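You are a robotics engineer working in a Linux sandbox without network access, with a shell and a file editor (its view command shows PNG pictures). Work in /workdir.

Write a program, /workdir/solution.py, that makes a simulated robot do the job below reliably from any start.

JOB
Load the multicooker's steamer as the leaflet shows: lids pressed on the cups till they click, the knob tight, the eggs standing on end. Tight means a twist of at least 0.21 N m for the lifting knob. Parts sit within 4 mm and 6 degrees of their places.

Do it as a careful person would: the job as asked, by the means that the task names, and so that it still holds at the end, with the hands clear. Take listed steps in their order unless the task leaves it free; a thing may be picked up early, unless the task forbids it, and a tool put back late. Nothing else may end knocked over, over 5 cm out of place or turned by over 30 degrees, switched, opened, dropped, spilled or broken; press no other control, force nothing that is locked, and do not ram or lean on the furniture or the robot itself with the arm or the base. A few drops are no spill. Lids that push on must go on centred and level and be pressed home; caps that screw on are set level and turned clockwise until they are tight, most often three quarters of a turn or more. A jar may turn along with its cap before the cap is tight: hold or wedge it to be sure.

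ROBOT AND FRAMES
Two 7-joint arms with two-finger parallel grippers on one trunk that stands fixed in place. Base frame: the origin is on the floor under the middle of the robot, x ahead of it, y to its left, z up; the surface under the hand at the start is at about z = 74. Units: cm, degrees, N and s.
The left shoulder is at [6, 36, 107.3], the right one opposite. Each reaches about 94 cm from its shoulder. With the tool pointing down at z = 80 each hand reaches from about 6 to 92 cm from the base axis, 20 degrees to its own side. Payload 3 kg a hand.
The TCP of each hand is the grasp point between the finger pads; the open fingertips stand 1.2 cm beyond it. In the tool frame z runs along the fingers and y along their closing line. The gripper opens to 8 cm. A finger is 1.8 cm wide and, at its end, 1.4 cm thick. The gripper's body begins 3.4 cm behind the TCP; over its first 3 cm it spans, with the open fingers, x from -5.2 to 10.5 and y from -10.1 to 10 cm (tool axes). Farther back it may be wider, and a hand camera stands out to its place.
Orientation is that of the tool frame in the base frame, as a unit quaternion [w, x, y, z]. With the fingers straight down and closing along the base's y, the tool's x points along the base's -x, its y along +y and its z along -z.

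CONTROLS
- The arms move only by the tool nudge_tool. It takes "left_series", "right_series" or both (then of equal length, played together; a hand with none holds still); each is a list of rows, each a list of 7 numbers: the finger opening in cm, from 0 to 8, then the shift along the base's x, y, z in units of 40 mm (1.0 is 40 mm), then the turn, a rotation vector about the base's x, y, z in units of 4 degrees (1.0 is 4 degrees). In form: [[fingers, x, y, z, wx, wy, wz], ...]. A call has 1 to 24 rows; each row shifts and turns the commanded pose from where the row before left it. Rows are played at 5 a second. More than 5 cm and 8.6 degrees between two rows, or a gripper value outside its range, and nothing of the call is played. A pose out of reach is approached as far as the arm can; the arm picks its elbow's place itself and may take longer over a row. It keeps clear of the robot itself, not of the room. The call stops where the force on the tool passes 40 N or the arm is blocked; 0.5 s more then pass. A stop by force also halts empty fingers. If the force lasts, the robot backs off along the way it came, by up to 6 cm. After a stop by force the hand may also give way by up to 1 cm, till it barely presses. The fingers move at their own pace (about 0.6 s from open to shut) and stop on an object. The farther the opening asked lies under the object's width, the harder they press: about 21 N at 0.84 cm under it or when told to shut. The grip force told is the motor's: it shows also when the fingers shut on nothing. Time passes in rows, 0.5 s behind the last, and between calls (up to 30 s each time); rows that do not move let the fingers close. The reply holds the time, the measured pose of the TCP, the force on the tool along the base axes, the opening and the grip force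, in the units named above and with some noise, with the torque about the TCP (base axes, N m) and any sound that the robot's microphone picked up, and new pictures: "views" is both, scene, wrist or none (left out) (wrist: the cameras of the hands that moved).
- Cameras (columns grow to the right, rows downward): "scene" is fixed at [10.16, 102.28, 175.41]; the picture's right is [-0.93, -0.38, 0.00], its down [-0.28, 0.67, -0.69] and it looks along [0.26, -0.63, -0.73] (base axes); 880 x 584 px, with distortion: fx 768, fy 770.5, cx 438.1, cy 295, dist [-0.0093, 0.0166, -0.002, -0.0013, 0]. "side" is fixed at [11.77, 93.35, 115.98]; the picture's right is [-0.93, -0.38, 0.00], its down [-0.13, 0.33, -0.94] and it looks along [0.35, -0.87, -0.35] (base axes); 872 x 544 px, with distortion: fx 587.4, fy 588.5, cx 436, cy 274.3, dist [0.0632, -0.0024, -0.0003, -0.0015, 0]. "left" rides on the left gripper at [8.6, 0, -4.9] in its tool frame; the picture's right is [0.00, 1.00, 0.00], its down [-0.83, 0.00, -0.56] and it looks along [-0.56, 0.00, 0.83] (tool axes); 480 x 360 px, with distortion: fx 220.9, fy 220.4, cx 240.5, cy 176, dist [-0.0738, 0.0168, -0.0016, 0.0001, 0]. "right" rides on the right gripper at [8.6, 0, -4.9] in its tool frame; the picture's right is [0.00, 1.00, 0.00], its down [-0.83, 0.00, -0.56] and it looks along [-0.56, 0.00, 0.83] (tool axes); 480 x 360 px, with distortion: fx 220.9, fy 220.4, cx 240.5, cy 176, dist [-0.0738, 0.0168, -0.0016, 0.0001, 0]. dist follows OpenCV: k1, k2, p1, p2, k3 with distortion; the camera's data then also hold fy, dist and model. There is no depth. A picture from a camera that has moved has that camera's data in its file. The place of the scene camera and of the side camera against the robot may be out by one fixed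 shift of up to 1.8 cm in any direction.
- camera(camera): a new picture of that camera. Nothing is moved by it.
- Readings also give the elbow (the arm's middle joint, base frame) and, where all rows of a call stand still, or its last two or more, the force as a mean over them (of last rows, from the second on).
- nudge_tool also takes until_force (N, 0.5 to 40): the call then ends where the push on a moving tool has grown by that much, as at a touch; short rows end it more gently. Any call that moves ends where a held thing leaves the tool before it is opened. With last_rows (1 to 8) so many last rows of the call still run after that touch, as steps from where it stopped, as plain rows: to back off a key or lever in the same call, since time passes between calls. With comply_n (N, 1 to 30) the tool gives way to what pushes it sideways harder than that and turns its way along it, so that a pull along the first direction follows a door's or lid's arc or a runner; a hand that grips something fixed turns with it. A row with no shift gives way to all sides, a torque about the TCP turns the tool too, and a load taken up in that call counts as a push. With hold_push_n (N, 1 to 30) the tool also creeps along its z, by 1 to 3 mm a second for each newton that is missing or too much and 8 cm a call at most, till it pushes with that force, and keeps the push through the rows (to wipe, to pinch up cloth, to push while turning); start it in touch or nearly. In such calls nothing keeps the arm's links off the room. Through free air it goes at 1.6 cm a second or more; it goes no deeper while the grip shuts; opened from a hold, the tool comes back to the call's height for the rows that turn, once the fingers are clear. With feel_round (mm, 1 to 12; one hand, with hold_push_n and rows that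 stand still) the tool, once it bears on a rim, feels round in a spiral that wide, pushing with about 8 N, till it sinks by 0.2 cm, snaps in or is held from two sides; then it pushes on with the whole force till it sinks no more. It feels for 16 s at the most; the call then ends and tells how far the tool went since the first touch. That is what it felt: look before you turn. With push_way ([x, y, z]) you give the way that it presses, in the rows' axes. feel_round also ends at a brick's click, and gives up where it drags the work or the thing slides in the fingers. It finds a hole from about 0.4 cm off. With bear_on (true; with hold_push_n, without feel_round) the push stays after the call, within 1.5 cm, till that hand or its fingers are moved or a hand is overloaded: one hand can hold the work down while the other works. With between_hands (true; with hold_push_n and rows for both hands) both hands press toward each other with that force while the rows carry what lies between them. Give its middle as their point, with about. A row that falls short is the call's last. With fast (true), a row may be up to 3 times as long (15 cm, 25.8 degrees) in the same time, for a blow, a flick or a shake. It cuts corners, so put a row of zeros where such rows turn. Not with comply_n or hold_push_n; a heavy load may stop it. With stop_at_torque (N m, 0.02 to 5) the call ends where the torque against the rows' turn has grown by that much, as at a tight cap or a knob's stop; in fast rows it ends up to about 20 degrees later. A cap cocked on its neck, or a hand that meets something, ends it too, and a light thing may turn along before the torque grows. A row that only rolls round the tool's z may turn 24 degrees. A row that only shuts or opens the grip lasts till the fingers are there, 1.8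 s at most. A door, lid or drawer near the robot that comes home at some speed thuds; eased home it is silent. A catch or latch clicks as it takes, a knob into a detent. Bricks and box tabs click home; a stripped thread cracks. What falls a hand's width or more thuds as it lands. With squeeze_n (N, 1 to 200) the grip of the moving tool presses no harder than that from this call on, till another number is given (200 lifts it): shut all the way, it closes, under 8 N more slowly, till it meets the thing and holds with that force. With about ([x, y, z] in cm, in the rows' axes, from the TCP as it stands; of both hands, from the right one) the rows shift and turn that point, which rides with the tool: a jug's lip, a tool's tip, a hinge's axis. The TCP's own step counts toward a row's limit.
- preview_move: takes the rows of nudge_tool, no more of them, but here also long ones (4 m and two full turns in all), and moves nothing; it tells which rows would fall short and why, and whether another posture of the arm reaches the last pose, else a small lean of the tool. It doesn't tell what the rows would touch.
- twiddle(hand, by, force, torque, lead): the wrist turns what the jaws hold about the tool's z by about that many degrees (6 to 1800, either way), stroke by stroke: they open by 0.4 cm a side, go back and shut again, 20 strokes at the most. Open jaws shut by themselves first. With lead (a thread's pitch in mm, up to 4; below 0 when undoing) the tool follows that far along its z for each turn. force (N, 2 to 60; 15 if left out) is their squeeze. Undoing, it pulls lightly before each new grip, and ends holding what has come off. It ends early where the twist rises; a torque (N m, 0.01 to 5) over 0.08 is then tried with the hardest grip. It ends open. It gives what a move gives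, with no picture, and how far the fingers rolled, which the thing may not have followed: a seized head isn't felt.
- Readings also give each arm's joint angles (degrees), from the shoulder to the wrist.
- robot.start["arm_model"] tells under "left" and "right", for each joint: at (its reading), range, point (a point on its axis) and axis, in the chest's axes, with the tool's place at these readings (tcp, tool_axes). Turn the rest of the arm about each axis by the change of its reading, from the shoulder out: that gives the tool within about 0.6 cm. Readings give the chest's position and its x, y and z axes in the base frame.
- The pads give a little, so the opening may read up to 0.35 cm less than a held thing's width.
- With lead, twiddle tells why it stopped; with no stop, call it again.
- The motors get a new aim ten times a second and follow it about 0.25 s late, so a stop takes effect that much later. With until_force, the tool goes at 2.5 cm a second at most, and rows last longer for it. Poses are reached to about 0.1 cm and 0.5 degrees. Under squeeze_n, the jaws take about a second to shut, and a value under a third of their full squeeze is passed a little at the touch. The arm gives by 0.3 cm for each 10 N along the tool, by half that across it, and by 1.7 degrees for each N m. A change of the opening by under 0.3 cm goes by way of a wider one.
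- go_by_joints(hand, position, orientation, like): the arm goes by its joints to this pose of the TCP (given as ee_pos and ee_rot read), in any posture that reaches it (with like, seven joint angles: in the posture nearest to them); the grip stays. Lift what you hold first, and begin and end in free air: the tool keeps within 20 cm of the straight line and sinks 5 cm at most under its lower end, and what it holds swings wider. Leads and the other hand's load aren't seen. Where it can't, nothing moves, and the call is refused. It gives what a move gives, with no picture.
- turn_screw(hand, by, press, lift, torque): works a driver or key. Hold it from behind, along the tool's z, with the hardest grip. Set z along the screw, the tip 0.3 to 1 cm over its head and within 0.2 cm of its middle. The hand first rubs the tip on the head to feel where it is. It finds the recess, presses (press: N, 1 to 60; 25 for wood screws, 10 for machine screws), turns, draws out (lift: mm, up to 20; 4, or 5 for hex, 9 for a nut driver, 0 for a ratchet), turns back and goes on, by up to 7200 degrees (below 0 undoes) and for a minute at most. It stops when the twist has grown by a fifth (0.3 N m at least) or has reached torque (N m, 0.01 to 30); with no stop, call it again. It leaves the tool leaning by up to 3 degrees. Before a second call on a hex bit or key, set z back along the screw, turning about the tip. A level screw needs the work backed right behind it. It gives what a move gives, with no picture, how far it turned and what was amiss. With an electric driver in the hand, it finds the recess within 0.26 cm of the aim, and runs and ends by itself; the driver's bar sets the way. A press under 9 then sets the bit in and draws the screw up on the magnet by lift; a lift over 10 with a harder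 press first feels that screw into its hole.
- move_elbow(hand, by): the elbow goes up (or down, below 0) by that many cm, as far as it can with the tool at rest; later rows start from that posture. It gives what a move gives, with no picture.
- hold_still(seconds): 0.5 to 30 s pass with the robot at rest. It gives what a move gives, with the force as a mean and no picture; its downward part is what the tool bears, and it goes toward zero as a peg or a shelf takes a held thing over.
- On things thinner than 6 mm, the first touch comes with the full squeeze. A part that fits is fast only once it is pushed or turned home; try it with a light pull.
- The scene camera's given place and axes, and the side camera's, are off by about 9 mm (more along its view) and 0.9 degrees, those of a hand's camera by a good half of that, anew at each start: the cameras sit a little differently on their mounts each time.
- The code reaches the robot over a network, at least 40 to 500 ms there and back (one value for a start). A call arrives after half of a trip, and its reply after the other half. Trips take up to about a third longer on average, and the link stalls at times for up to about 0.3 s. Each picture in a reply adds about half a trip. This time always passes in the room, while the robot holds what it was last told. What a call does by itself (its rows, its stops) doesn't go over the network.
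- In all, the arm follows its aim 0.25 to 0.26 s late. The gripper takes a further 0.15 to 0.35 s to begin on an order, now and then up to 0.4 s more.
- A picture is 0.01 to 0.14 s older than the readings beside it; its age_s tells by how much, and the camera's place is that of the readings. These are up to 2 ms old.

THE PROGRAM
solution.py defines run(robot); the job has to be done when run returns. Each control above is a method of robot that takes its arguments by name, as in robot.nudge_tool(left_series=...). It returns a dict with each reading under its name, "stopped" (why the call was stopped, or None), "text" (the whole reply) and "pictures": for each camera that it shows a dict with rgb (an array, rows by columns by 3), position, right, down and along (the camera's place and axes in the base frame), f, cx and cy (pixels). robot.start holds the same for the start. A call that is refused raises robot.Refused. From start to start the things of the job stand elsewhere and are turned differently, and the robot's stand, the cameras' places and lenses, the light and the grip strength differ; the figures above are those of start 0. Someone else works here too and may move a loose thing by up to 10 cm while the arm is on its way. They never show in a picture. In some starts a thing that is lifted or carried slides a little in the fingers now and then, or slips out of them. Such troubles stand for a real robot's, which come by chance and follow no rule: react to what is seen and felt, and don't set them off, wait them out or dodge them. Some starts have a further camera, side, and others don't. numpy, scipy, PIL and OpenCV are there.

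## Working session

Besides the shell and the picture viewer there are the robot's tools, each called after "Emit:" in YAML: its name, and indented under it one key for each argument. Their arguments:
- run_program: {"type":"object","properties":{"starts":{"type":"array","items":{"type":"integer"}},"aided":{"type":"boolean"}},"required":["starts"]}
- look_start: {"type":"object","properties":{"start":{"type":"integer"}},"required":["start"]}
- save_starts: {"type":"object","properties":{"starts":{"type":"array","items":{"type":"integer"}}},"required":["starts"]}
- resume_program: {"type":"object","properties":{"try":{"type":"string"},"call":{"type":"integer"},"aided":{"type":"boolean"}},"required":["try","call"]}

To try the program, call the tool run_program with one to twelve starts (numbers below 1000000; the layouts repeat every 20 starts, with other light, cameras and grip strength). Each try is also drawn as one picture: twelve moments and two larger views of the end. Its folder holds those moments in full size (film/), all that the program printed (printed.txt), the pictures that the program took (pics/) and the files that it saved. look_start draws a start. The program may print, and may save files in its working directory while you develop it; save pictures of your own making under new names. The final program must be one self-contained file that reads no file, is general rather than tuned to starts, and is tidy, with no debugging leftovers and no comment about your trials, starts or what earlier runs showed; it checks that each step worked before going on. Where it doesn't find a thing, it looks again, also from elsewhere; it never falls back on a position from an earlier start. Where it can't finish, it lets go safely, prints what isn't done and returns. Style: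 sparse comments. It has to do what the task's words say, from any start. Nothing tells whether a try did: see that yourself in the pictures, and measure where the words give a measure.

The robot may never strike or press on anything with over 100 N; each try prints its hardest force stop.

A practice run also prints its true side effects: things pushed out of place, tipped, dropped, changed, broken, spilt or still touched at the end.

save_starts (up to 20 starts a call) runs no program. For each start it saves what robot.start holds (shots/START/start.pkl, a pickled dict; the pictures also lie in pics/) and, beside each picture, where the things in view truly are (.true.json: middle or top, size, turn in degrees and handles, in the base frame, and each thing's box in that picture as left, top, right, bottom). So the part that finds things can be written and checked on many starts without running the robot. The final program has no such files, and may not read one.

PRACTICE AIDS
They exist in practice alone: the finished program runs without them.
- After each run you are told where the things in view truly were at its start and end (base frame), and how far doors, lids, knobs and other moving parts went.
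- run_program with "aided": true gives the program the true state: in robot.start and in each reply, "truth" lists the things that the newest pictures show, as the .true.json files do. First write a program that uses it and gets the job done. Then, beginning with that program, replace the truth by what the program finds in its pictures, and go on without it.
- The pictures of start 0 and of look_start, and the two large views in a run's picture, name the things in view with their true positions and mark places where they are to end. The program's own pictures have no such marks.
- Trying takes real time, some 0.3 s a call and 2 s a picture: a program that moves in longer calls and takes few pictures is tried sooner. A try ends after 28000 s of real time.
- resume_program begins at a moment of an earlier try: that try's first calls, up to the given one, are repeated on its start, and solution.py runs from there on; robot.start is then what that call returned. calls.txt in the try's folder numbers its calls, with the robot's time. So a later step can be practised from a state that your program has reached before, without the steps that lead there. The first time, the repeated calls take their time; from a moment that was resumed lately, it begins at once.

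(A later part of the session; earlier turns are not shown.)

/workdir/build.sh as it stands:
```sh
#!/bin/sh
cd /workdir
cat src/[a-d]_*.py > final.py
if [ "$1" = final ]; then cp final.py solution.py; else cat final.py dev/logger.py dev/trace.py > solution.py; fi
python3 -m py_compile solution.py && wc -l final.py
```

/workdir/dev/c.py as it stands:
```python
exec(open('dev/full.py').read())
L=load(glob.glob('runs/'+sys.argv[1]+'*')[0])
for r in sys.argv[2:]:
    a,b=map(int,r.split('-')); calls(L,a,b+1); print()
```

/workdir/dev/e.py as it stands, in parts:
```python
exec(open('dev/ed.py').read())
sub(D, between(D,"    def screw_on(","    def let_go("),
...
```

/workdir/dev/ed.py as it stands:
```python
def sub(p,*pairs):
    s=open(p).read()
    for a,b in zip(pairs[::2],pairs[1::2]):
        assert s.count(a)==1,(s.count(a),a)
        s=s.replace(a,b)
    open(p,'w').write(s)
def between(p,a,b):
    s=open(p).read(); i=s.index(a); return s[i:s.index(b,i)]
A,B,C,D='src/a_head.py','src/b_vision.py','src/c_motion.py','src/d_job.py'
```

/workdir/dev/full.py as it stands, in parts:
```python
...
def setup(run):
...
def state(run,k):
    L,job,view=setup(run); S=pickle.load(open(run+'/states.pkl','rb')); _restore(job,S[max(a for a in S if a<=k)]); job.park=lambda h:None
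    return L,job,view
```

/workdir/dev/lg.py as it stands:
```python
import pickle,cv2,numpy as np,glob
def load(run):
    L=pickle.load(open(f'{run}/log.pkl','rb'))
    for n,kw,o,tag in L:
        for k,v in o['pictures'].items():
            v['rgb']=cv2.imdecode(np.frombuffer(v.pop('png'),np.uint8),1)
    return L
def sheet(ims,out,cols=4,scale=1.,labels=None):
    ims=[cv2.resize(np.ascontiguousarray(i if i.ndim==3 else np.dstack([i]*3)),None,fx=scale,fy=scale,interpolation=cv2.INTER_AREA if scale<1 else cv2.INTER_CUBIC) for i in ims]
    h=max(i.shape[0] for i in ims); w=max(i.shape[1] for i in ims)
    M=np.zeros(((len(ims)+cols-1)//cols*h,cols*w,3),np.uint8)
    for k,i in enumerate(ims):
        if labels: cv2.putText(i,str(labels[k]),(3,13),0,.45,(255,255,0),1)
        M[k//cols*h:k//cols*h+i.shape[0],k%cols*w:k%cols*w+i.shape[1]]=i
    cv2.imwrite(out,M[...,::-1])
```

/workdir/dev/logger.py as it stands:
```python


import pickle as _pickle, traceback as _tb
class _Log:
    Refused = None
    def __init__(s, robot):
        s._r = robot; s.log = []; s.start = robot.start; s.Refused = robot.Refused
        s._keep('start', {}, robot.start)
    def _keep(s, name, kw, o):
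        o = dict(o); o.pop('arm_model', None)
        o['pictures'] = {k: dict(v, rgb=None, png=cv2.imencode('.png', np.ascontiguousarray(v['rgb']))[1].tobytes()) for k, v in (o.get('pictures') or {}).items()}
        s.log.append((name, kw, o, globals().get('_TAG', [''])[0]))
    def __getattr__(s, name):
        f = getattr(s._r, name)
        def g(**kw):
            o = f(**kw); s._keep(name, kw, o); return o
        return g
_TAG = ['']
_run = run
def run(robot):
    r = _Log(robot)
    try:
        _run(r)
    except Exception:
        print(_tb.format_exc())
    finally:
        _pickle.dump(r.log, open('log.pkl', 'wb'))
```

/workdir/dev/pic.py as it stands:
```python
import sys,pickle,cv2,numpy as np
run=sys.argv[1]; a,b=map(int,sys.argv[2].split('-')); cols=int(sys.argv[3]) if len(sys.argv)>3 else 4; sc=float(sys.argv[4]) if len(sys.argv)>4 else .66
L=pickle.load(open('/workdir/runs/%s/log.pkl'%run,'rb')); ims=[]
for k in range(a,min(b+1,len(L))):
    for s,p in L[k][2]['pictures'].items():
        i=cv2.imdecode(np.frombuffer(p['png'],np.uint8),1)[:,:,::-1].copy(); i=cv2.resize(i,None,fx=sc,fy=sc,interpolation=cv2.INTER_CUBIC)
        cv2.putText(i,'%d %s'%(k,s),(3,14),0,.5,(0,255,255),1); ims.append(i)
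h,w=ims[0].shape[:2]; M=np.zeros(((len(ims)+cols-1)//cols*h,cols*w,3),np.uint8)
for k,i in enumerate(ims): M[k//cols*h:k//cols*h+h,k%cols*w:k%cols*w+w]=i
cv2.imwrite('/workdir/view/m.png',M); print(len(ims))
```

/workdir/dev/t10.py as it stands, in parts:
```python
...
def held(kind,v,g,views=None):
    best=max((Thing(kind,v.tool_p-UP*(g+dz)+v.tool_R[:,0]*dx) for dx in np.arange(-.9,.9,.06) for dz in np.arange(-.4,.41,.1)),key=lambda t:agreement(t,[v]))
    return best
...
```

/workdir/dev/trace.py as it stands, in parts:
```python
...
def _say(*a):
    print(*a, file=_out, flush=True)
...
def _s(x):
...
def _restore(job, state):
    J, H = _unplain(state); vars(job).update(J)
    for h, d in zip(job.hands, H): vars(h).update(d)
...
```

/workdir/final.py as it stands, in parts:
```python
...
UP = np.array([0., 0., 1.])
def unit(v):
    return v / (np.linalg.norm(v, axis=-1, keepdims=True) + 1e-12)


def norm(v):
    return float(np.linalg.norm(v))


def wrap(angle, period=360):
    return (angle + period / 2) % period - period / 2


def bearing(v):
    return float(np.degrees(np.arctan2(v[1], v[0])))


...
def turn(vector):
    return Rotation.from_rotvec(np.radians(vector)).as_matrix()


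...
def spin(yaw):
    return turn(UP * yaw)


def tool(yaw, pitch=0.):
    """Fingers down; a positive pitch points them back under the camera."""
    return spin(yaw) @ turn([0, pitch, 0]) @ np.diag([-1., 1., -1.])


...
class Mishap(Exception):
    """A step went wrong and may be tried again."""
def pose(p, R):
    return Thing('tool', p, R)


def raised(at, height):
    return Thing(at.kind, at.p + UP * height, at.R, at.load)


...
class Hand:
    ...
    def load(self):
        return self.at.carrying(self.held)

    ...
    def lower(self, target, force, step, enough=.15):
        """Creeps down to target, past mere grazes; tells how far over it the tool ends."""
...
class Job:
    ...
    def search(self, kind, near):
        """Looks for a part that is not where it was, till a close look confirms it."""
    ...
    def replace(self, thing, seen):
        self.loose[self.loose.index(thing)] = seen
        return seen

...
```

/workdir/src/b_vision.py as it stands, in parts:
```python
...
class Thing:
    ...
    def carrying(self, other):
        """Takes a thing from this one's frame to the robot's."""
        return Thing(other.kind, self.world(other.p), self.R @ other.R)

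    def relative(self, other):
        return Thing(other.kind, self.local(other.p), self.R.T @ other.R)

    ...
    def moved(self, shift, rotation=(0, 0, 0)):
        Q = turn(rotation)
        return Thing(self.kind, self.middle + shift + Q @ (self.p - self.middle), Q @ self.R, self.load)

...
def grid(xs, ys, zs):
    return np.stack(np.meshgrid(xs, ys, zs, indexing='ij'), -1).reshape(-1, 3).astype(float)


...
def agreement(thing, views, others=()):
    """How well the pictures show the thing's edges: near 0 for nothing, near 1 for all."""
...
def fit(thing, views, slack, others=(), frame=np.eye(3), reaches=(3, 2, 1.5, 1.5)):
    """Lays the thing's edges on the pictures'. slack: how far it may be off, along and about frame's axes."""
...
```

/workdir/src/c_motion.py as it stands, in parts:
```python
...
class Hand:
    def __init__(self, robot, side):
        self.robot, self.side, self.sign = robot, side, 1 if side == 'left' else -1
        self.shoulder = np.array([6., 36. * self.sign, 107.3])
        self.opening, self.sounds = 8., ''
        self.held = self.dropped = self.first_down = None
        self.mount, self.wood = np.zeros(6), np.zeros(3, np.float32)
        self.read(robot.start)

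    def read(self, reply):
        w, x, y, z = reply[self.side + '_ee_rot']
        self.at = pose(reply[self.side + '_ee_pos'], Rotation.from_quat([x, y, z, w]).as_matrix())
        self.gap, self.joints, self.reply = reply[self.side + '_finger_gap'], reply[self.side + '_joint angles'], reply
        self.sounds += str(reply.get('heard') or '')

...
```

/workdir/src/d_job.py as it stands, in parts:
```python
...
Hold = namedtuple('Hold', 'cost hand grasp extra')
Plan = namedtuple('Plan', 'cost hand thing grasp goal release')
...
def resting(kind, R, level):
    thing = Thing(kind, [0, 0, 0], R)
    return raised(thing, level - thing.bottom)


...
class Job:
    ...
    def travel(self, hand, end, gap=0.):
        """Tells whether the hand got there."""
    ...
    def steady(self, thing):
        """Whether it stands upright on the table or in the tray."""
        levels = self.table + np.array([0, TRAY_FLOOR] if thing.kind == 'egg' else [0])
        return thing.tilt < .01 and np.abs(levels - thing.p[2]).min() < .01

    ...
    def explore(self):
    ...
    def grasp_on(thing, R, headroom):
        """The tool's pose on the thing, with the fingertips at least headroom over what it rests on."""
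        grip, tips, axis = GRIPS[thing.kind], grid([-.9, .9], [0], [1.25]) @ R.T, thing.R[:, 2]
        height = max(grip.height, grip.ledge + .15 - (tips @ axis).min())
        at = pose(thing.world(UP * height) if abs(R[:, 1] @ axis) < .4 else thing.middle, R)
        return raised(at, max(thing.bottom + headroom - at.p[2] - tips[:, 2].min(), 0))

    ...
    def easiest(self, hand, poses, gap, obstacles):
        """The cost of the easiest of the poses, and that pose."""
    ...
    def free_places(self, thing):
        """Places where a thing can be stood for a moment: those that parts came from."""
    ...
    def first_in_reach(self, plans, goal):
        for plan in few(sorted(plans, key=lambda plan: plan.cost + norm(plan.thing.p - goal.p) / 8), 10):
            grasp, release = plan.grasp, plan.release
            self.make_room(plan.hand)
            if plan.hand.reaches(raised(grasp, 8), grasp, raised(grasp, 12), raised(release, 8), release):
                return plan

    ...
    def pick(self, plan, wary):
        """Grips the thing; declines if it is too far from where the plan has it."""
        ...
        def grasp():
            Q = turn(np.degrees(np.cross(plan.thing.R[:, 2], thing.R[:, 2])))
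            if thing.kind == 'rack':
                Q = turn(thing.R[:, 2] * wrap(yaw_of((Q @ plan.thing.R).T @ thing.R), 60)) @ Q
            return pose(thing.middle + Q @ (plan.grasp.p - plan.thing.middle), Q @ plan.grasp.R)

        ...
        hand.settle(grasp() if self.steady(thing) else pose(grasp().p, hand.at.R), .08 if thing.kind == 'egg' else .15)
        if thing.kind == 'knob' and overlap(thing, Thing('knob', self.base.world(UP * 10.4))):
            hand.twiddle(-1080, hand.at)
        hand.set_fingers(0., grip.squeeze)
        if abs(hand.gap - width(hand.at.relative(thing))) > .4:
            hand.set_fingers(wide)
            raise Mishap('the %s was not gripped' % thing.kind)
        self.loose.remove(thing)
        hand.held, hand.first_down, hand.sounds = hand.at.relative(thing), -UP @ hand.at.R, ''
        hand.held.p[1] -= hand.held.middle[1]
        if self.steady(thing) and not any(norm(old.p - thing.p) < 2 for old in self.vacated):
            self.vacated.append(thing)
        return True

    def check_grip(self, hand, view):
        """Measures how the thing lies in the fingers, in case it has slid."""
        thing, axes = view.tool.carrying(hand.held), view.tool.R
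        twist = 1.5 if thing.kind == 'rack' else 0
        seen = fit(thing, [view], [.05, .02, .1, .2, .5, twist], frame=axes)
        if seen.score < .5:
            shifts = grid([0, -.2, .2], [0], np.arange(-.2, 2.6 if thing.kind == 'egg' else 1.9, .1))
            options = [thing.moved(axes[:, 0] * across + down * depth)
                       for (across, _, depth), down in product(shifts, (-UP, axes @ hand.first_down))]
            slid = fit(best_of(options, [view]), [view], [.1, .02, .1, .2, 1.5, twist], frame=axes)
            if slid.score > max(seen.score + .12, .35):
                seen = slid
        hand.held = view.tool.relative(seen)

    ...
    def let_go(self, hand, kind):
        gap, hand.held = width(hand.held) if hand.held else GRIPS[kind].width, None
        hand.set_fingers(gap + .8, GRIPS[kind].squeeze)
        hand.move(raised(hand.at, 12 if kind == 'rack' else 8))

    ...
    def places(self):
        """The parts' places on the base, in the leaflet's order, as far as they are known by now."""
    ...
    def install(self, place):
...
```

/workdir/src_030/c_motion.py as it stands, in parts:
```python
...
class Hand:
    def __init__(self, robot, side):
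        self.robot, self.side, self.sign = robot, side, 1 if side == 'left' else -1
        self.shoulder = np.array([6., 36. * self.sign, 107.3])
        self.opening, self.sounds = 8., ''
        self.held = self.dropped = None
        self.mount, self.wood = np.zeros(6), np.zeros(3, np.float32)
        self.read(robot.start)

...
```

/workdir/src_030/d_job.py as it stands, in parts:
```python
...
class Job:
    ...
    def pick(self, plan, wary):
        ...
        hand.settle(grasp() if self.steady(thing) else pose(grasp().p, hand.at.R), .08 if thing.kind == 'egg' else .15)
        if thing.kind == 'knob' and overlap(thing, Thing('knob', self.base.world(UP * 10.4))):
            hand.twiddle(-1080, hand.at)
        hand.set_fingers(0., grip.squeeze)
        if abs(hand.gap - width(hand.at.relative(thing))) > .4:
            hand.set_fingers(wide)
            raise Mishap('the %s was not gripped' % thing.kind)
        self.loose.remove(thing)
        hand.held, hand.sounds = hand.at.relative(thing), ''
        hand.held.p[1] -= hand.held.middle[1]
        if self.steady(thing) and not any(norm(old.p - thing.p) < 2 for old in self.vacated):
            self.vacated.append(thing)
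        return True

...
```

```bash
cd /workdir; python3 dev/c.py 031_start129 575-586 | cut -c1-170; cat > dev/t1.py <<'EOF'
exec(open('dev/full.py').read())
L,job,view=state('runs/031_start129',577)
h=job.hands[1]
for n in (586,):
    v=view(n); h.read(L[577][2]); h.first_down=-UP@h.at.R
    for R in (turn([0,131.1,0]),turn([0,-131.1,0])):
        h.held=Thing('egg',[2.57,.01,2.25],R)
        if v.tool.carrying(h.held).tilt<10: break
    t=v.tool.carrying(h.held); tr=min((np.array(a['centre']) for a in L[n][2]['truth'] if a['name']=='brown egg'),key=lambda c:norm(c-t.middle))
    print('believed',agreement(t,[v]),'true',agreement(t.moved(tr-t.middle),[v]),'shift in tool',(tr-t.middle)@v.tool.R,'first down',h.first_down,'los',unit(t.middle-v.eye)@v.tool.R, 'mid',h.held.middle)
EOF
python3 dev/t1.py;  python3 dev/pic.py 031_start129 575-590 3 .85
```

```text
575 1719s nudge r 3 g6.0 [ 0.01 -0.08  0.22] {'until_force': 8} -> [ 48.52 -38.26  76.31] y36.6 gap 6.08 F [-0.3 -0.2  0.3]  
576 1721s nudge r 3 g6.0 [-0.14 -0.03  0.01] {'until_force': 8} -> [ 48.43 -38.31  76.32] y36.6 gap 6.08 F [-0.8 -0.5 -0.2]  
577 1724s nudge r 2 g0.0 [0. 0. 0.] {'squeeze_n': 10} -> [ 48.42 -38.32  76.32] y36.6 gap 4.3 F [ 0.09 -0.04 -0.08]  
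578 1730s nudge r 22 g0.0 [-8.79  9.98  2.45] {} -> [ 39.51 -28.46  78.9 ] y23.0 gap 4.28 F [-0.4 -0.5 -0.8]  
579 1735s nudge r 24 g0.0 [-1.27  7.88  1.05] {} -> [ 38.1  -20.43  79.85] y12.6 gap 4.29 F [-0.2  0.7 -1.4]  
580 1741s nudge r 24 g0.0 [-2.58 14.42  7.88] {} -> [35.44 -6.16 87.84] y-7.3 gap 4.29 F [ 0.1 -0.2 -0.5]  
581 1743s nudge r 22 g0.0 [14.51 10.21  0.94] {} -> [35.34 -3.4  88.06] y-10.4 gap 4.29 F [ 0.  -0.6 -1. ]  
582 1747s nudge r 15 g0.0 [ 0.  0. 15.] {} -> [ 35.52  -3.31 103.16] y-10.4 gap 4.29 F [ 0.3 -0.2 -1.1]  
583 1754s nudge r 24 g0.0 [  0.48   7.47 -23.3 ] {} -> [35.84  4.23 79.78] y-13.3 gap 4.29 F [ 1.1 -0.2 -1.3]  
584 1759s nudge r 24 g0.0 [7.89 3.97 6.97] {} -> [43.86  8.19 86.95] y-19.4 gap 4.29 F [-0.2 -0.2 -0.5]  
585 1762s nudge r 11 g0.0 [ 6.28 -4.07  1.94] {} -> [50.08  4.09 88.78] y-22.4 gap 4.29 F [ 0.2  0.4 -1.4]  
586 1763s nudge r 1 g0.0 [0. 0. 0.] {'views': 'wrist'} -> [50.07  4.08 88.77] y-22.3 gap 4.29 F [-0.04  0.25 -0.7 ]  

believed 0.04356447076506303 true 0.49646894500657834 shift in tool [-1.12  0.02 -0.25] first down [-0.57  0.    0.82] los [-0.84  0.02  0.54] mid [0.43 0.01 0.38]
2
```

View /workdir/view/m.png

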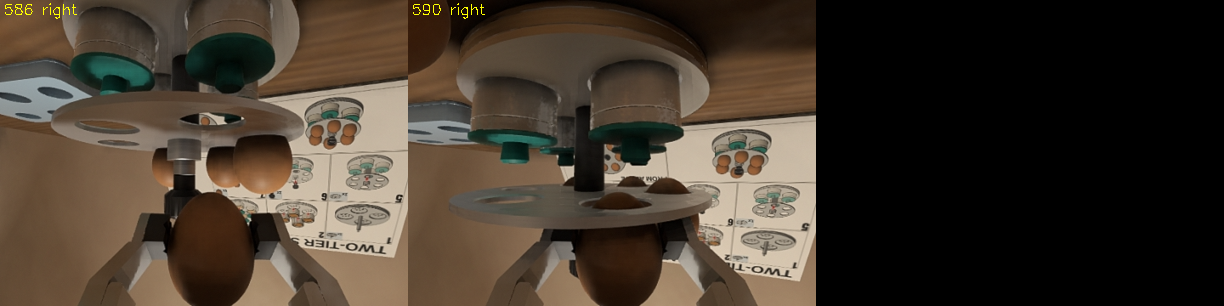

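```bash
cd /workdir; cat > dev/e1.py <<'EOF'
exec(open('dev/ed.py').read())
sub(D, """        hand.held, hand.first_down, hand.sounds = hand.at.relative(thing), -UP @ hand.at.R, ''
""", """        hand.held, hand.sounds = hand.at.relative(thing), ''
""",
between(D, "            shifts = grid([0, -.2, .2], [0]", "            slid = fit("),
"""            wide, up, down = (1.4, 1.2, 2.6) if thing.kind == 'egg' else (.2, .2, 1.9)
            options = [thing.moved(axes[:, 0] * across - UP * depth)
                       for across, depth in product(np.arange(-wide, wide + .1, .2), np.arange(-up, down, .1))]
""")
sub(C, "self.held = self.dropped = self.first_down = None", "self.held = self.dropped = None")
EOF
python3 dev/e1.py; ./build.sh; cat > dev/t1.py <<'EOF'
exec(open('dev/full.py').read())
import glob
N={'cup':'pudding cup','egg':'brown egg'}
for run in ['runs/031_start129','runs/031_start123','runs/031_start124','runs/031_start127','runs/031_start121','runs/031_start132']:
    L,job,view=setup(run); held=None; out=[]
    for line in open(run+'/trace.txt'):
        m=re.match(r' *(\d+) pick -> egg\[(.*?)\] t([\d.]+)',line)
        if m: held=(np.array(m[2].split(),float),float(m[3])); first=True
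        m=re.match(r' *(\d+) check_grip -> egg.*ERR\[(.*?)\] T(\d+)',line)
        if m and held and first:
            first=False; n=int(m[1]); v=view(n); h=[h for h in job.hands if h.side==v.side][0]
            if abs(held[0][1])>.3: continue
            c=[Thing('egg',held[0],turn([0,s*held[1],0])) for s in (1,-1)]; h.held=min(c,key=lambda t:norm(t.middle))
            s0=agreement(v.tool.carrying(h.held),[v]); t0=time.time(); job.check_grip(h,v); mid=v.tool.carrying(h.held).middle
            e=min((mid-t['centre'] for t in L[n][2]['truth'] if t['name']=='brown egg'),key=norm)
            out.append('%d s%.2f old%.2f new%.2f T%s %.0fs'%(n,s0,norm(np.array(m[2].split(),float)),norm(e),m[3],time.time()-t0))
    print(run[-3:],' | '.join(out))
EOF
python3 dev/t1.py
```

```text
1693 final.py
129 390 s0.82 old0.07 new0.09 T0 0s | 420 s0.77 old0.05 new0.05 T0 0s | 448 s0.75 old0.05 new0.05 T0 0s | 586 s0.04 old1.15 new0.09 T0 1s | 645 s0.60 old0.04 new0.05 T1 0s | 724 s0.49 old0.03 new0.04 T3 0s | 839 s0.59 old0.09 new0.07 T1 0s | 869 s0.78 old0.04 new0.04 T1 0s
123 331 s0.74 old0.03 new0.03 T0 0s | 358 s0.73 old0.06 new0.07 T0 0s | 457 s0.29 old1.48 new0.59 T70 1s | 643 s0.47 old0.13 new0.12 T2 0s | 718 s0.72 old0.05 new0.05 T1 0s | 818 s0.37 old0.08 new0.08 T3 0s
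124 294 s0.70 old0.06 new0.06 T0 0s | 323 s0.77 old0.10 new0.09 T0 0s | 352 s0.73 old0.05 new0.07 T0 0s | 382 s0.71 old0.02 new0.03 T1 0s | 444 s0.73 old0.02 new0.03 T1 0s | 508 s0.68 old0.03 new0.08 T2 0s | 536 s0.72 old0.05 new0.05 T1 0s
127 298 s0.73 old0.09 new0.10 T0 0s | 359 s0.76 old0.09 new0.09 T0 0s | 389 s0.79 old0.09 new0.09 T0 0s | 418 s0.75 old0.05 new0.06 T0 0s | 448 s0.80 old0.09 new0.08 T0 0s | 482 s0.70 old0.11 new0.13 T1 0s | 513 s0.76 old0.09 new0.11 T1 0s
121 343 s0.72 old0.05 new0.06 T1 0s | 371 s0.66 old0.06 new0.06 T0 0s | 401 s0.75 old0.09 new0.09 T1 0s | 459 s0.71 old0.04 new0.04 T0 0s | 489 s0.74 old0.05 new0.06 T0 0s | 552 s0.61 old0.04 new0.04 T1 0s | 584 s0.74 old0.07 new0.07 T2 0s
132 350 s0.79 old0.07 new0.07 T0 0s | 376 s0.79 old0.06 new0.06 T0 0s | 404 s0.74 old0.09 new0.08 T0 0s | 435 s0.76 old0.07 new0.07 T0 0s | 507 s0.69 old0.06 new0.06 T1 0s | 533 s0.59 old0.09 new0.09 T0 0s | 564 s0.77 old0.05 new0.05 T0 0s
```

```bash
cd /workdir; cat > dev/mkresume.py <<'EOF'
import sys,pickle
run,k,kind=sys.argv[1],int(sys.argv[2]),sys.argv[3]
S=pickle.load(open('/workdir/runs/%s/states.pkl'%run,'rb')); s=S[max(a for a in S if a<=k)]
src=open('final.py').read()+open('dev/logger.py').read()+open('dev/trace.py').read()
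src+='''
def _explore(self):
    _restore(self, _pickle.loads(%r))
    for h in self.hands: h.read(self.robot.start); h.held = h.dropped = None; h.opening = 8.
    old = [t for t in self.loose if t.kind == %r][0]; self.loose.remove(old); self.vacated.append(old)
    self.search(%r, np.array(%s))
Job.explore = _explore
_places0 = Job.places
Job.places = lambda self: [p for p in _places0(self) if p.kind != 'egg']
'''%(pickle.dumps(s),kind,kind,sys.argv[4])
open('solution.py','w').write(src)
EOF
python3 dev/mkresume.py 031_start135 270 knob '[45.,18,76]'; python3 -m py_compile solution.py; sed -n 279,283p runs/031_start135/calls.txt
```

```text
279 714.3 s nudge_tool
280 715.8 s nudge_tool
281 717.4 s nudge_tool
282 717.6 s preview_move
283 719.7 s nudge_tool
```

Emit:
resume_program:
  try: "031_start135"
  call: 283
  aided: true

```text
start 135: the program ran to its end; ended at 1085 s after 82 calls; force stops 0; side effects: none; picture: runs/032_start135/film.png
truly, at the start (base frame, cm): steamer base middle [71.0, 11.4, 79.7], turned -69.0 degrees; pudding cup middle [44.6, 48.9, 76.1], turned -176.0 degrees; pudding cup middle [53.2, 47.5, 76.1], turned -90.0 degrees; pudding cup middle [49.3, 14.1, 76.1], turned -135.0 degrees; pudding cup middle [45.4, 34.1, 76.1], turned -96.0 degrees; spacer sleeve middle [51.5, 55.9, 77.4], turned -137.0 degrees; egg rack middle [70.0, 40.8, 75.0], turned 19.0 degrees; brown egg middle [61.8, -7.5, 77.5], turned -93.0 degrees; brown egg middle [61.4, -14.2, 77.5], turned -93.0 degrees; brown egg middle [61.1, -21.0, 77.5], turned -93.0 degrees; brown egg middle [68.6, -7.8, 77.5], turned -93.0 degrees; brown egg middle [68.2, -14.6, 77.5], turned -93.0 degrees; brown egg middle [67.9, -21.4, 77.5], turned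 -93.0 degrees; cup lid middle [42.9, -1.8, 75.1], turned 46.0 degrees; cup lid middle [42.9, -13.5, 75.1], turned -105.0 degrees; cup lid middle [51.9, 2.1, 75.1], turned -106.0 degrees
truly, at the end (base frame, cm): steamer base middle [71.0, 11.4, 79.7], turned -69.0 degrees; pudding cup middle [65.9, 13.8, 76.5], turned -175.0 degrees; pudding cup middle [68.6, 6.3, 76.5], turned -159.0 degrees; pudding cup middle [76.0, 9.0, 76.5], turned -105.0 degrees; pudding cup middle [73.2, 16.5, 76.5], turned -166.0 degrees; spacer sleeve middle [71.0, 11.4, 79.0], turned -176.0 degrees; egg rack middle [71.0, 11.4, 83.4], turned -9.0 degrees; brown egg middle [61.8, -7.5, 77.5], turned -93.0 degrees; brown egg middle [61.4, -14.2, 77.5], turned -93.0 degrees; brown egg middle [61.1, -21.0, 77.5], turned -93.0 degrees; brown egg middle [68.6, -7.8, 77.5], turned -93.0 degrees; brown egg middle [68.2, -14.6, 77.5], turned -93.0 degrees; brown egg middle [67.9, -21.4, 77.5], turned -93.0 degrees; cup lid middle [73.2, 16.5, 79.2], turned 146.0 degrees; cup lid middle [65.9, 13.8, 79.2], turned -104.0 degrees; cup lid middle [76.0, 9.0, 79.2], turned -79.0 degrees
Not done: 6 egg(s) not in place.
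```

```bash
cd /workdir; grep -vE "follow_base -> True|unwind" runs/032_start135/trace.txt | cut -c1-150; python3 dev/pic.py 032_start135 0-82 5 .5
```

```text
0 search knob, [45. 18. 76.]
 6 locate -> knob x1 knob[54.21 17.47 74.97] t76.5 s0.60 cpu15
 6 examine -> 2v knob[71.07 11.35 84.39] off[0.00 0.00 0.00]
 13 locate -> knob x1 knob[54.25 17.45 74.95] t76.6 s0.58 cpu4
13 install knob 754s
 15 route -> Plan(9.4 right knob grasp<51 19 76 y145 p52> release<49 14 78 y50 p-25>)
   26 locate -> knob x1 knob[54.25 17.43 74.93] t76.2 s0.57 cpu8
  26 spot -> knob[54.25 17.43 74.93] t76.2 s0.57 cpu8
 31 pick -> knob[1.44 0.03 3.44] t154.7 gap 3.07 cpu9
 31 set_down right, knob[49.36 14.16 73.99]
  35 check_grip -> knob[1.45 0.02 3.45] t154.8
  39 seat -> True off[-0.17 0.01 0.09]  M0.00
 44 route -> Plan(0.1 left knob grasp<49 14 78 y-40 p0> release<71 11 88 y-29 p0>)
  46 spot -> knob[49.31 14.26 73.99] s0.50
 50 pick -> knob[0.14 0.01 3.70] t179.7 gap 3.09
 54 check_grip -> knob[0.37 0.00 3.53] t178.9
  60 feel_round -> stopped in row 3 (left hand): it sank and bears again, or is held from two sides; the commanded pose is now the measured one
  69 twiddle -> [(None, 1030.0), (None, 900.0), ('the twist at the wrist rose to the torque asked for', 136.0)]
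 71 screw_on -> True off[-0.43 0.18 0.31]  M-0.15
 74 examine -> 1v knob[70.93 11.41 84.43] t1.0 s0.63 off[-0.04 0.02 0.04]
74 inspect 
80 finish 
15
```

View /workdir/view/m.png

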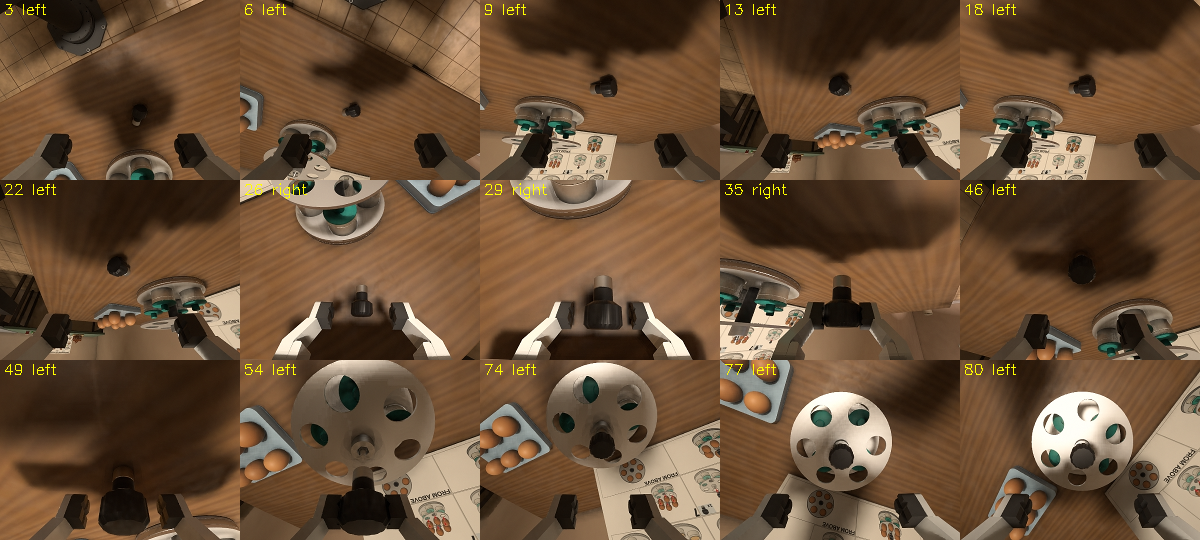

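```bash
cd /workdir; cat > dev/t2.py <<'EOF'
import re,glob,numpy as np,sys
for kind in ('knob','sleeve','lid','cup','rack'):
    big=[];n=0
    for f in sorted(glob.glob('runs/027_*/trace.txt')+glob.glob('runs/03[1-9]_*/trace.txt')):
        held=None; cur=None
        for line in open(f):
            m=re.match(r' *(\d+) pick -> (\w+)\[(.*?)\]',line)
            if m: held=np.array(m[3].split(),float) if m[2]==kind else None
            m=re.match(r' *(\d+) check_grip -> %s\[(.*?)\](.*)'%kind,line)
            if m and held is not None:
                d=np.array(m[2].split(),float)-held; held=None; n+=1
                e=re.search(r'ERR\[.*?\]',m[3])
                cur=['%s:%s d%s %s'%(f[5:8]+f[14:17],m[1],d.round(2),e[0] if e else '')] if np.linalg.norm(d)>.15 else None
                if cur: big.append(cur)
            m=re.match(r' *\d+ (screw_on|slide_on|press_lid|seat) -> (\w+ off\[.*?\])',line)
            if m and cur: cur.append(m[2]); cur=None
    print(kind,n); [print('   ',*b) for b in big]
EOF
python3 dev/t2.py
```

```text
knob 26
    032135:54 d[ 0.23 -0.01 -0.17]  True off[-0.43 0.18 0.31]
sleeve 19
    02787/:225 d[-0.14  0.03  1.65]  True off[0.18 0.00 0.20]
lid 80
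cup 80
    02781/:107 d[0.04 0.   0.4 ]  True off[0.00 -0.06 -0.00]
    02791/:95 d[-0.05 -0.01  0.32]  True off[-0.07 0.07 -0.06]
    031120:97 d[-0.02  0.    0.43] ERR[-0.03 -0.01 -0.00] True off[0.05 -0.01 -0.04]
    031121:67 d[-0.03  0.    0.6 ] ERR[-0.04 0.06 -0.02] True off[0.09 0.00 -0.05]
    031124:66 d[-0.03  0.01  0.56] ERR[0.04 -0.02 -0.01] True off[0.06 0.02 -0.02]
    031129:86 d[-0.05 -0.01  0.37] ERR[-0.03 -0.01 -0.05] True off[0.08 -0.00 -0.14]
rack 20
    02784/:241 d[-0.01  0.01  0.64]  True off[0.01 -0.02 -0.04]
```

```bash
cd /workdir; sed -i 's/else (.2, .2, 1.9)/else (.2, 0, 1.9)/' src/d_job.py; ./build.sh; cat > dev/invtest.py <<'EOF'


def _turn_to(self, tilt):
    for _ in range(6):
        knob = [t for t in self.loose if t.kind == 'knob'][0]
        plans = []
        spots = [knob.middle] + [p.p for p in self.free_places(knob)][:2]
        for spot, heading in product(spots, range(0, 360, 30)):
            goal = resting('knob', spin(heading) @ turn([0, tilt, 0]), self.table)
            goal = goal.moved((spot - goal.middle) * [1, 1, 0])
            if self.steady(knob):
                obstacles = self.obstacles([knob]); R = tool(heading, -20)
                holds = [Hold(0, h, self.grasp_on(knob, R, .35), 0) for h in self.hands]
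                holds = [h for h in holds if self.easiest(h.hand, [h.grasp], 5.2, obstacles)[0] < 8]
                for h in holds:
                    rel = pose(h.grasp.p, tool(heading, 50)); t = rel.carrying(h.grasp.relative(knob))
                    rel = raised(rel, self.table + .5 - t.bottom); cost = self.easiest(h.hand, [rel], 4, obstacles)[0]
                    if cost < 30: plans.append(Plan(cost, h.hand, knob, h.grasp, rel.carrying(h.grasp.relative(knob)), rel))
            else:
                plans += self.plans(knob, goal)[:1]
        plan = self.first_in_reach(plans, knob)
        _say('TURN', tilt, _s(plan))
        if not plan: raise Mishap('test: no plan')
        if self.pick(plan, False):
            hand = plan.hand
            self.travel(hand, raised(plan.release, 2)); hand.lower(plan.release, 3, .2); self.let_go(hand, 'knob')
            self.search('knob', plan.goal.middle)
            return
def _work(self):
    self.explore()
    for _ in range(2): self.install(self.places()[0])
    for _ in range(4):
        knob = [t for t in self.loose if t.kind == 'knob'][0]
        if knob.tilt > 160: break
        _turn_to(self, 70 if self.steady(knob) else 150)
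    _say('NOW', _s(knob))
    self.install(Thing('knob', UP * 10.4))
Job.work = _work
EOF
cat final.py dev/logger.py dev/trace.py dev/invtest.py > solution.py; python3 -m py_compile solution.py
```

```text
1693 final.py
```

Emit:
run_program:
  starts: [136,137,138,139]
  aided: true

```text
start 136: the program ran to its end; ended at 219 s after 84 calls; force stops 0; side effects: none; picture: runs/033_start136/film.png
truly, at the start (base frame, cm): steamer base middle [60.0, 6.9, 79.7], turned -99.0 degrees; pudding cup middle [40.4, 0.8, 76.1], turned 111.0 degrees; pudding cup middle [32.8, 29.7, 76.1], turned -58.0 degrees; pudding cup middle [42.8, 22.4, 76.1], turned 111.0 degrees; pudding cup middle [35.2, 52.1, 76.1], turned -70.0 degrees; spacer sleeve middle [39.2, 12.9, 77.4], turned 25.0 degrees; egg rack middle [55.8, 44.7, 75.0], turned -170.0 degrees; brown egg middle [51.5, -13.3, 77.5], turned -93.0 degrees; brown egg middle [51.2, -20.1, 77.5], turned -93.0 degrees; brown egg middle [50.9, -26.9, 77.5], turned -93.0 degrees; brown egg middle [58.3, -13.7, 77.5], turned -93.0 degrees; brown egg middle [58.0, -20.4, 77.5], turned -93.0 degrees; brown egg middle [48.3, -39.9, 76.8], turned -84.0 degrees; cup lid middle [31.2, -2.4, 75.1], turned 5.0 degrees; cup lid middle [33.6, -21.2, 75.1], turned -63.0 degrees; cup lid middle [40.1, -10.6, 75.1], turned -95.0 degrees
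truly, at the end (base frame, cm): steamer base middle [60.0, 6.9, 79.7], turned -99.0 degrees; pudding cup middle [63.3, 2.3, 76.5], turned 102.0 degrees; pudding cup middle [32.8, 29.7, 76.1], turned -58.0 degrees; pudding cup middle [64.4, 10.2, 76.5], turned -178.0 degrees; pudding cup middle [35.2, 52.1, 76.1], turned -70.0 degrees; spacer sleeve middle [39.2, 12.9, 77.4], turned 25.0 degrees; egg rack middle [55.8, 44.7, 75.0], turned -170.0 degrees; brown egg middle [51.5, -13.3, 77.5], turned -93.0 degrees; brown egg middle [51.2, -20.1, 77.5], turned -93.0 degrees; brown egg middle [50.9, -26.9, 77.5], turned -93.0 degrees; brown egg middle [58.3, -13.7, 77.5], turned -93.0 degrees; brown egg middle [58.0, -20.4, 77.5], turned -93.0 degrees; brown egg middle [48.3, -39.9, 76.8], turned -84.0 degrees; cup lid middle [31.2, -2.4, 75.1], turned 5.0 degrees; cup lid middle [33.6, -21.2, 75.1], turned -63.0 degrees; cup lid middle [40.1, -10.6, 75.1], turned -95.0 degrees
Giving up: test: no plan.
Not done: 1 rack(s) not in place, 2 cup(s) not in place, 4 lid(s) not in place, 6 egg(s) not in place, 1 sleeve(s) not in place, 1 knob(s) not in place, knob not tight.

start 137: the program ran to its end; ended at 266 s after 100 calls; force stops 0; side effects: none; picture: runs/033_start137/film.png
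truly, at the start (base frame, cm): steamer base middle [54.3, 10.0, 79.7], turned -90.0 degrees; pudding cup middle [38.8, 20.4, 76.1], turned -115.0 degrees; pudding cup middle [42.6, 43.9, 76.1], turned 28.0 degrees; pudding cup middle [46.8, 24.8, 76.1], turned -97.0 degrees; pudding cup middle [41.9, 35.5, 76.1], turned -82.0 degrees; spacer sleeve middle [59.0, 44.5, 77.4], turned -132.0 degrees; egg rack middle [61.6, 30.7, 75.0], turned -5.0 degrees; brown egg middle [57.6, -6.2, 77.5], turned -85.0 degrees; brown egg middle [58.2, -13.0, 77.5], turned -85.0 degrees; brown egg middle [58.8, -19.7, 77.5], turned -85.0 degrees; brown egg middle [64.4, -5.6, 77.5], turned -85.0 degrees; brown egg middle [65.0, -12.4, 77.5], turned -85.0 degrees; brown egg middle [76.5, -23.8, 76.8], turned -138.0 degrees; cup lid middle [37.2, -8.0, 75.1], turned -79.0 degrees; cup lid middle [38.4, -20.6, 75.1], turned -99.0 degrees; cup lid middle [40.1, 8.0, 75.1], turned -97.0 degrees
truly, at the end (base frame, cm): steamer base middle [54.3, 10.0, 79.7], turned -90.0 degrees; pudding cup middle [58.3, 13.9, 76.5], turned -175.0 degrees; pudding cup middle [42.6, 43.9, 76.1], turned 28.0 degrees; pudding cup middle [58.3, 6.1, 76.5], turned -147.0 degrees; pudding cup middle [41.9, 35.5, 76.1], turned -82.0 degrees; spacer sleeve middle [59.0, 44.5, 77.4], turned -132.0 degrees; egg rack middle [61.6, 30.7, 75.0], turned -5.0 degrees; brown egg middle [57.6, -6.2, 77.5], turned -85.0 degrees; brown egg middle [58.2, -13.0, 77.5], turned -85.0 degrees; brown egg middle [58.8, -19.7, 77.5], turned -85.0 degrees; brown egg middle [64.4, -5.6, 77.5], turned -85.0 degrees; brown egg middle [65.0, -12.4, 77.5], turned -85.0 degrees; brown egg middle [76.5, -23.8, 76.8], turned -138.0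 degrees; cup lid middle [37.2, -8.0, 75.1], turned -79.0 degrees; cup lid middle [38.4, -20.6, 75.1], turned -99.0 degrees; cup lid middle [40.1, 8.0, 75.1], turned -97.0 degrees
Giving up: test: no plan.
Not done: 1 rack(s) not in place, 2 cup(s) not in place, 4 lid(s) not in place, 6 egg(s) not in place, 1 sleeve(s) not in place, 1 knob(s) not in place, knob not tight.

start 138: the program ran to its end; ended at 370 s after 133 calls; force stops 0; side effects: none; picture: runs/033_start138/film.png
truly, at the start (base frame, cm): steamer base middle [63.4, 4.9, 79.7], turned -171.0 degrees; pudding cup middle [43.6, 17.9, 76.1], turned -123.0 degrees; pudding cup middle [38.7, 37.8, 76.1], turned -12.0 degrees; pudding cup middle [45.5, -6.9, 76.1], turned -90.0 degrees; pudding cup middle [45.6, 29.4, 76.1], turned 165.0 degrees; spacer sleeve middle [50.2, 46.3, 77.4], turned -118.0 degrees; egg rack middle [65.7, 34.1, 75.0], turned -63.0 degrees; brown egg middle [63.2, -20.2, 77.5], turned -96.0 degrees; brown egg middle [62.5, -26.9, 77.5], turned -96.0 degrees; brown egg middle [61.8, -33.7, 77.5], turned -96.0 degrees; brown egg middle [70.0, -20.9, 77.5], turned -96.0 degrees; brown egg middle [69.3, -27.6, 77.5], turned -96.0 degrees; brown egg middle [68.6, -34.4, 77.5], turned -96.0 degrees; cup lid middle [37.5, -12.6, 75.1], turned -34.0 degrees; cup lid middle [39.2, -21.7, 75.1], turned -87.0 degrees; cup lid middle [50.3, -16.0, 75.1], turned -45.0 degrees
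truly, at the end (base frame, cm): steamer base middle [63.4, 4.9, 79.7], turned -171.0 degrees; pudding cup middle [66.6, 9.4, 76.5], turned -174.0 degrees; pudding cup middle [38.7, 37.8, 76.1], turned -12.0 degrees; pudding cup middle [67.9, 1.7, 76.5], turned -89.0 degrees; pudding cup middle [45.6, 29.4, 76.1], turned 165.0 degrees; spacer sleeve middle [50.2, 46.3, 77.4], turned -118.0 degrees; egg rack middle [65.7, 34.1, 75.0], turned -63.0 degrees; brown egg middle [63.2, -20.2, 77.5], turned -96.0 degrees; brown egg middle [62.5, -26.9, 77.5], turned -96.0 degrees; brown egg middle [61.8, -33.7, 77.5], turned -96.0 degrees; brown egg middle [70.0, -20.9, 77.5], turned -96.0 degrees; brown egg middle [69.3, -27.6, 77.5], turned -96.0 degrees; brown egg middle [68.6, -34.4, 77.5], turned -96.0 degrees; cup lid middle [37.5, -12.6, 75.1], turned -34.0 degrees; cup lid middle [39.2, -21.7, 75.1], turned -87.0 degrees; cup lid middle [50.3, -16.0, 75.1], turned -45.0 degrees
Trying again: the cup slipped out of the fingers.
Giving up: test: no plan.
Not done: 1 rack(s) not in place, 2 cup(s) not in place, 4 lid(s) not in place, 6 egg(s) not in place, 1 sleeve(s) not in place, 1 knob(s) not in place, knob not tight.

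start 139: the program ran to its end; ended at 329 s after 111 calls; force stops 0; side effects: none; picture: runs/033_start139/film.png
truly, at the start (base frame, cm): steamer base middle [59.1, -4.8, 79.7], turned 150.0 degrees; pudding cup middle [45.5, 19.7, 76.1], turned 63.0 degrees; pudding cup middle [40.0, 0.0, 76.1], turned 34.0 degrees; pudding cup middle [38.6, 11.4, 76.1], turned -92.0 degrees; pudding cup middle [42.8, 33.9, 76.1], turned -73.0 degrees; spacer sleeve middle [38.7, 21.8, 77.4], turned 30.0 degrees; egg rack middle [65.2, 34.5, 75.0], turned 151.0 degrees; brown egg middle [59.6, -27.4, 77.5], turned -76.0 degrees; brown egg middle [61.2, -34.0, 77.5], turned -76.0 degrees; brown egg middle [62.9, -40.6, 77.5], turned -76.0 degrees; brown egg middle [66.2, -25.8, 77.5], turned -76.0 degrees; brown egg middle [67.8, -32.4, 77.5], turned -76.0 degrees; brown egg middle [69.5, -39.0, 77.5], turned -76.0 degrees; cup lid middle [38.1, -17.1, 75.1], turned -118.0 degrees; cup lid middle [38.4, -32.6, 75.1], turned 21.0 degrees; cup lid middle [48.7, -22.3, 75.1], turned -88.0 degrees
truly, at the end (base frame, cm): steamer base middle [59.1, -4.8, 79.7], turned 150.0 degrees; pudding cup middle [45.5, 19.7, 76.1], turned 63.0 degrees; pudding cup middle [64.6, -3.5, 76.5], turned 13.0 degrees; pudding cup middle [60.5, -10.3, 76.5], turned -133.0 degrees; pudding cup middle [42.8, 33.9, 76.1], turned -73.0 degrees; spacer sleeve middle [38.7, 21.8, 77.4], turned 30.0 degrees; egg rack middle [65.2, 34.5, 75.0], turned 151.0 degrees; brown egg middle [59.6, -27.4, 77.5], turned -76.0 degrees; brown egg middle [61.2, -34.0, 77.5], turned -76.0 degrees; brown egg middle [62.9, -40.6, 77.5], turned -76.0 degrees; brown egg middle [66.2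, -25.8, 77.5], turned -76.0 degrees; brown egg middle [67.8, -32.4, 77.5], turned -76.0 degrees; brown egg middle [69.5, -39.0, 77.5], turned -76.0 degrees; cup lid middle [38.1, -17.1, 75.1], turned -118.0 degrees; cup lid middle [38.4, -32.6, 75.1], turned 21.0 degrees; cup lid middle [48.7, -22.3, 75.1], turned -88.0 degrees
Giving up: test: no plan.
Not done: 1 rack(s) not in place, 2 cup(s) not in place, 4 lid(s) not in place, 6 egg(s) not in place, 1 sleeve(s) not in place, 1 knob(s) not in place, knob not tight.
```

```bash
cd /workdir; for s in 136 137 138 139; do sed -n '/TURN/,$p' runs/033_start$s/trace.txt | grep -v unwind | cut -c1-150; done
```

```text
TURN 70 None
81 finish 
TURN 70 Plan(0.0 right knob grasp<45 -38 78 y0 p-20> release<45 -38 77 y0 p50>)
 79 spot -> knob[45.30 -37.57 74.00] s0.56
83 pick -> knob[1.32 -0.01 3.41] t160.1 gap 3.13
87 search knob, [ 43.91 -37.58  76.07]
 93 locate -> knob x1 knob[40.77 -37.51 74.85] t71.9 s0.47 cpu16
 93 examine -> 2v knob[54.31 10.05 84.40] off[0.00 0.00 0.00]
 99 locate -> knob x1 knob[40.68 -37.12 74.87] t75.2 s0.55 cpu7
TURN 150 None
99 finish 
TURN 70 Plan(1.0 right knob grasp<46 -41 78 y-90 p-20> release<46 -41 77 y-90 p50>)
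 109 spot -> knob[45.62 -41.45 73.97] s0.47
113 pick -> knob[1.33 -0.00 3.50] t160.0 gap 3.10
117 search knob, [ 45.57 -40.    76.03]
 125 locate -> knob x1 knob[45.55 -37.66 74.82] t74.0 s0.58 cpu20
 125 examine -> 2v knob[63.36 4.87 84.37] off[0.00 0.00 0.00]
 132 locate -> knob x1 knob[45.55 -37.56 74.78] t75.0 s0.56 cpu4
TURN 150 None
132 finish 
TURN 70 Plan(0.9 right knob grasp<50 -46 78 y-90 p-20> release<50 -46 77 y-90 p50>)
 88 spot -> knob[50.38 -45.78 73.99] s0.46
92 pick -> knob[1.24 0.01 3.48] t160.2 gap 3.08
96 search knob, [ 50.35 -44.4   76.05]
 102 locate -> knob x1 knob[50.25 -41.98 74.87] t75.6 s0.57 cpu23
 102 examine -> 2v knob[59.06 -4.84 84.39] off[0.00 0.00 0.00]
 109 locate -> knob x1 knob[50.21 -41.99 74.80] t74.5 s0.56 cpu5
TURN 150 None
109 finish 
```

```bash
cd /workdir; sed -i 's/plans += self.plans(knob, goal)\[:1\]/plans += self.plans(knob, raised(goal, .9))[:1]/; s/else 150)/else 158)/; s/for _ in range(2): self.install(self.places()\[0\])/self.install(self.places()[0]); self.install(self.places()[0])/' dev/invtest.py; cat > dev/t1.py <<'EOF'
exec(open('dev/full.py').read())
for run,xy in (('runs/033_start137',(40.68,-37.12)),('runs/033_start138',(45.55,-37.56)),('runs/033_start139',(50.2,-42))):
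  L,job,view=state(run,200)
  job.loose=[t for t in job.loose if t.kind!='knob']
  for hd in (0,90,180,270):
    k=resting('knob',spin(hd)@turn([0,75,0]),job.table); k=k.moved(np.r_[xy[0]-k.p[0],xy[1]-k.p[1],0]); job.loose.append(k)
    P=[]
    for heading in range(0,360,30):
        goal=resting('knob',spin(heading)@turn([0,158,0]),job.table); goal=goal.moved((k.middle-goal.middle)*[1,1,0])
        P+=job.plans(k,raised(goal,.9))[:1]
    print(run[-3:],hd,len(P),P and _s(min(P,key=lambda p:p.cost))); job.loose.remove(k)
EOF
python3 dev/t1.py
```

```text
137 0 0 []
137 90 8 Plan(6.2 right knob grasp<41 -34 76 y90 p-30> release<41 -35 76 y0 p53>)
137 180 8 Plan(6.9 right knob grasp<37 -37 76 y-180 p-30> release<39 -37 76 y0 p53>)
137 270 2 Plan(43.1 left knob grasp<41 -41 76 y-90 p-30> release<40 -39 76 y120 p53>)
138 0 5 Plan(22.3 right knob grasp<49 -38 76 y0 p-30> release<48 -38 76 y-90 p53>)
138 90 6 Plan(5.2 right knob grasp<46 -34 76 y90 p-30> release<46 -36 76 y-90 p53>)
138 180 10 Plan(7.5 right knob grasp<42 -38 76 y-180 p-30> release<44 -38 76 y-30 p53>)
138 270 0 []
139 0 2 Plan(51.7 right knob grasp<54 -42 76 y0 p-30> release<52 -43 76 y-90 p53>)
139 90 0 []
139 180 0 []
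139 270 0 []
```

```bash
cd /workdir; python3 - <<'EOF'
s=open('dev/invtest.py').read()
s=s.replace("if cost < 30: plans.append(Plan(cost,","if cost < 30: plans.append(Plan(cost + 10 * (abs(wrap(bearing(rel.carrying(h.grasp.relative(knob)).R[:, 2]) - 135)) > 50),")
open('dev/invtest.py','w').write(s)
EOF
cat final.py dev/logger.py dev/trace.py dev/invtest.py > solution.py; python3 -m py_compile solution.py
```

```text
(no output)
```

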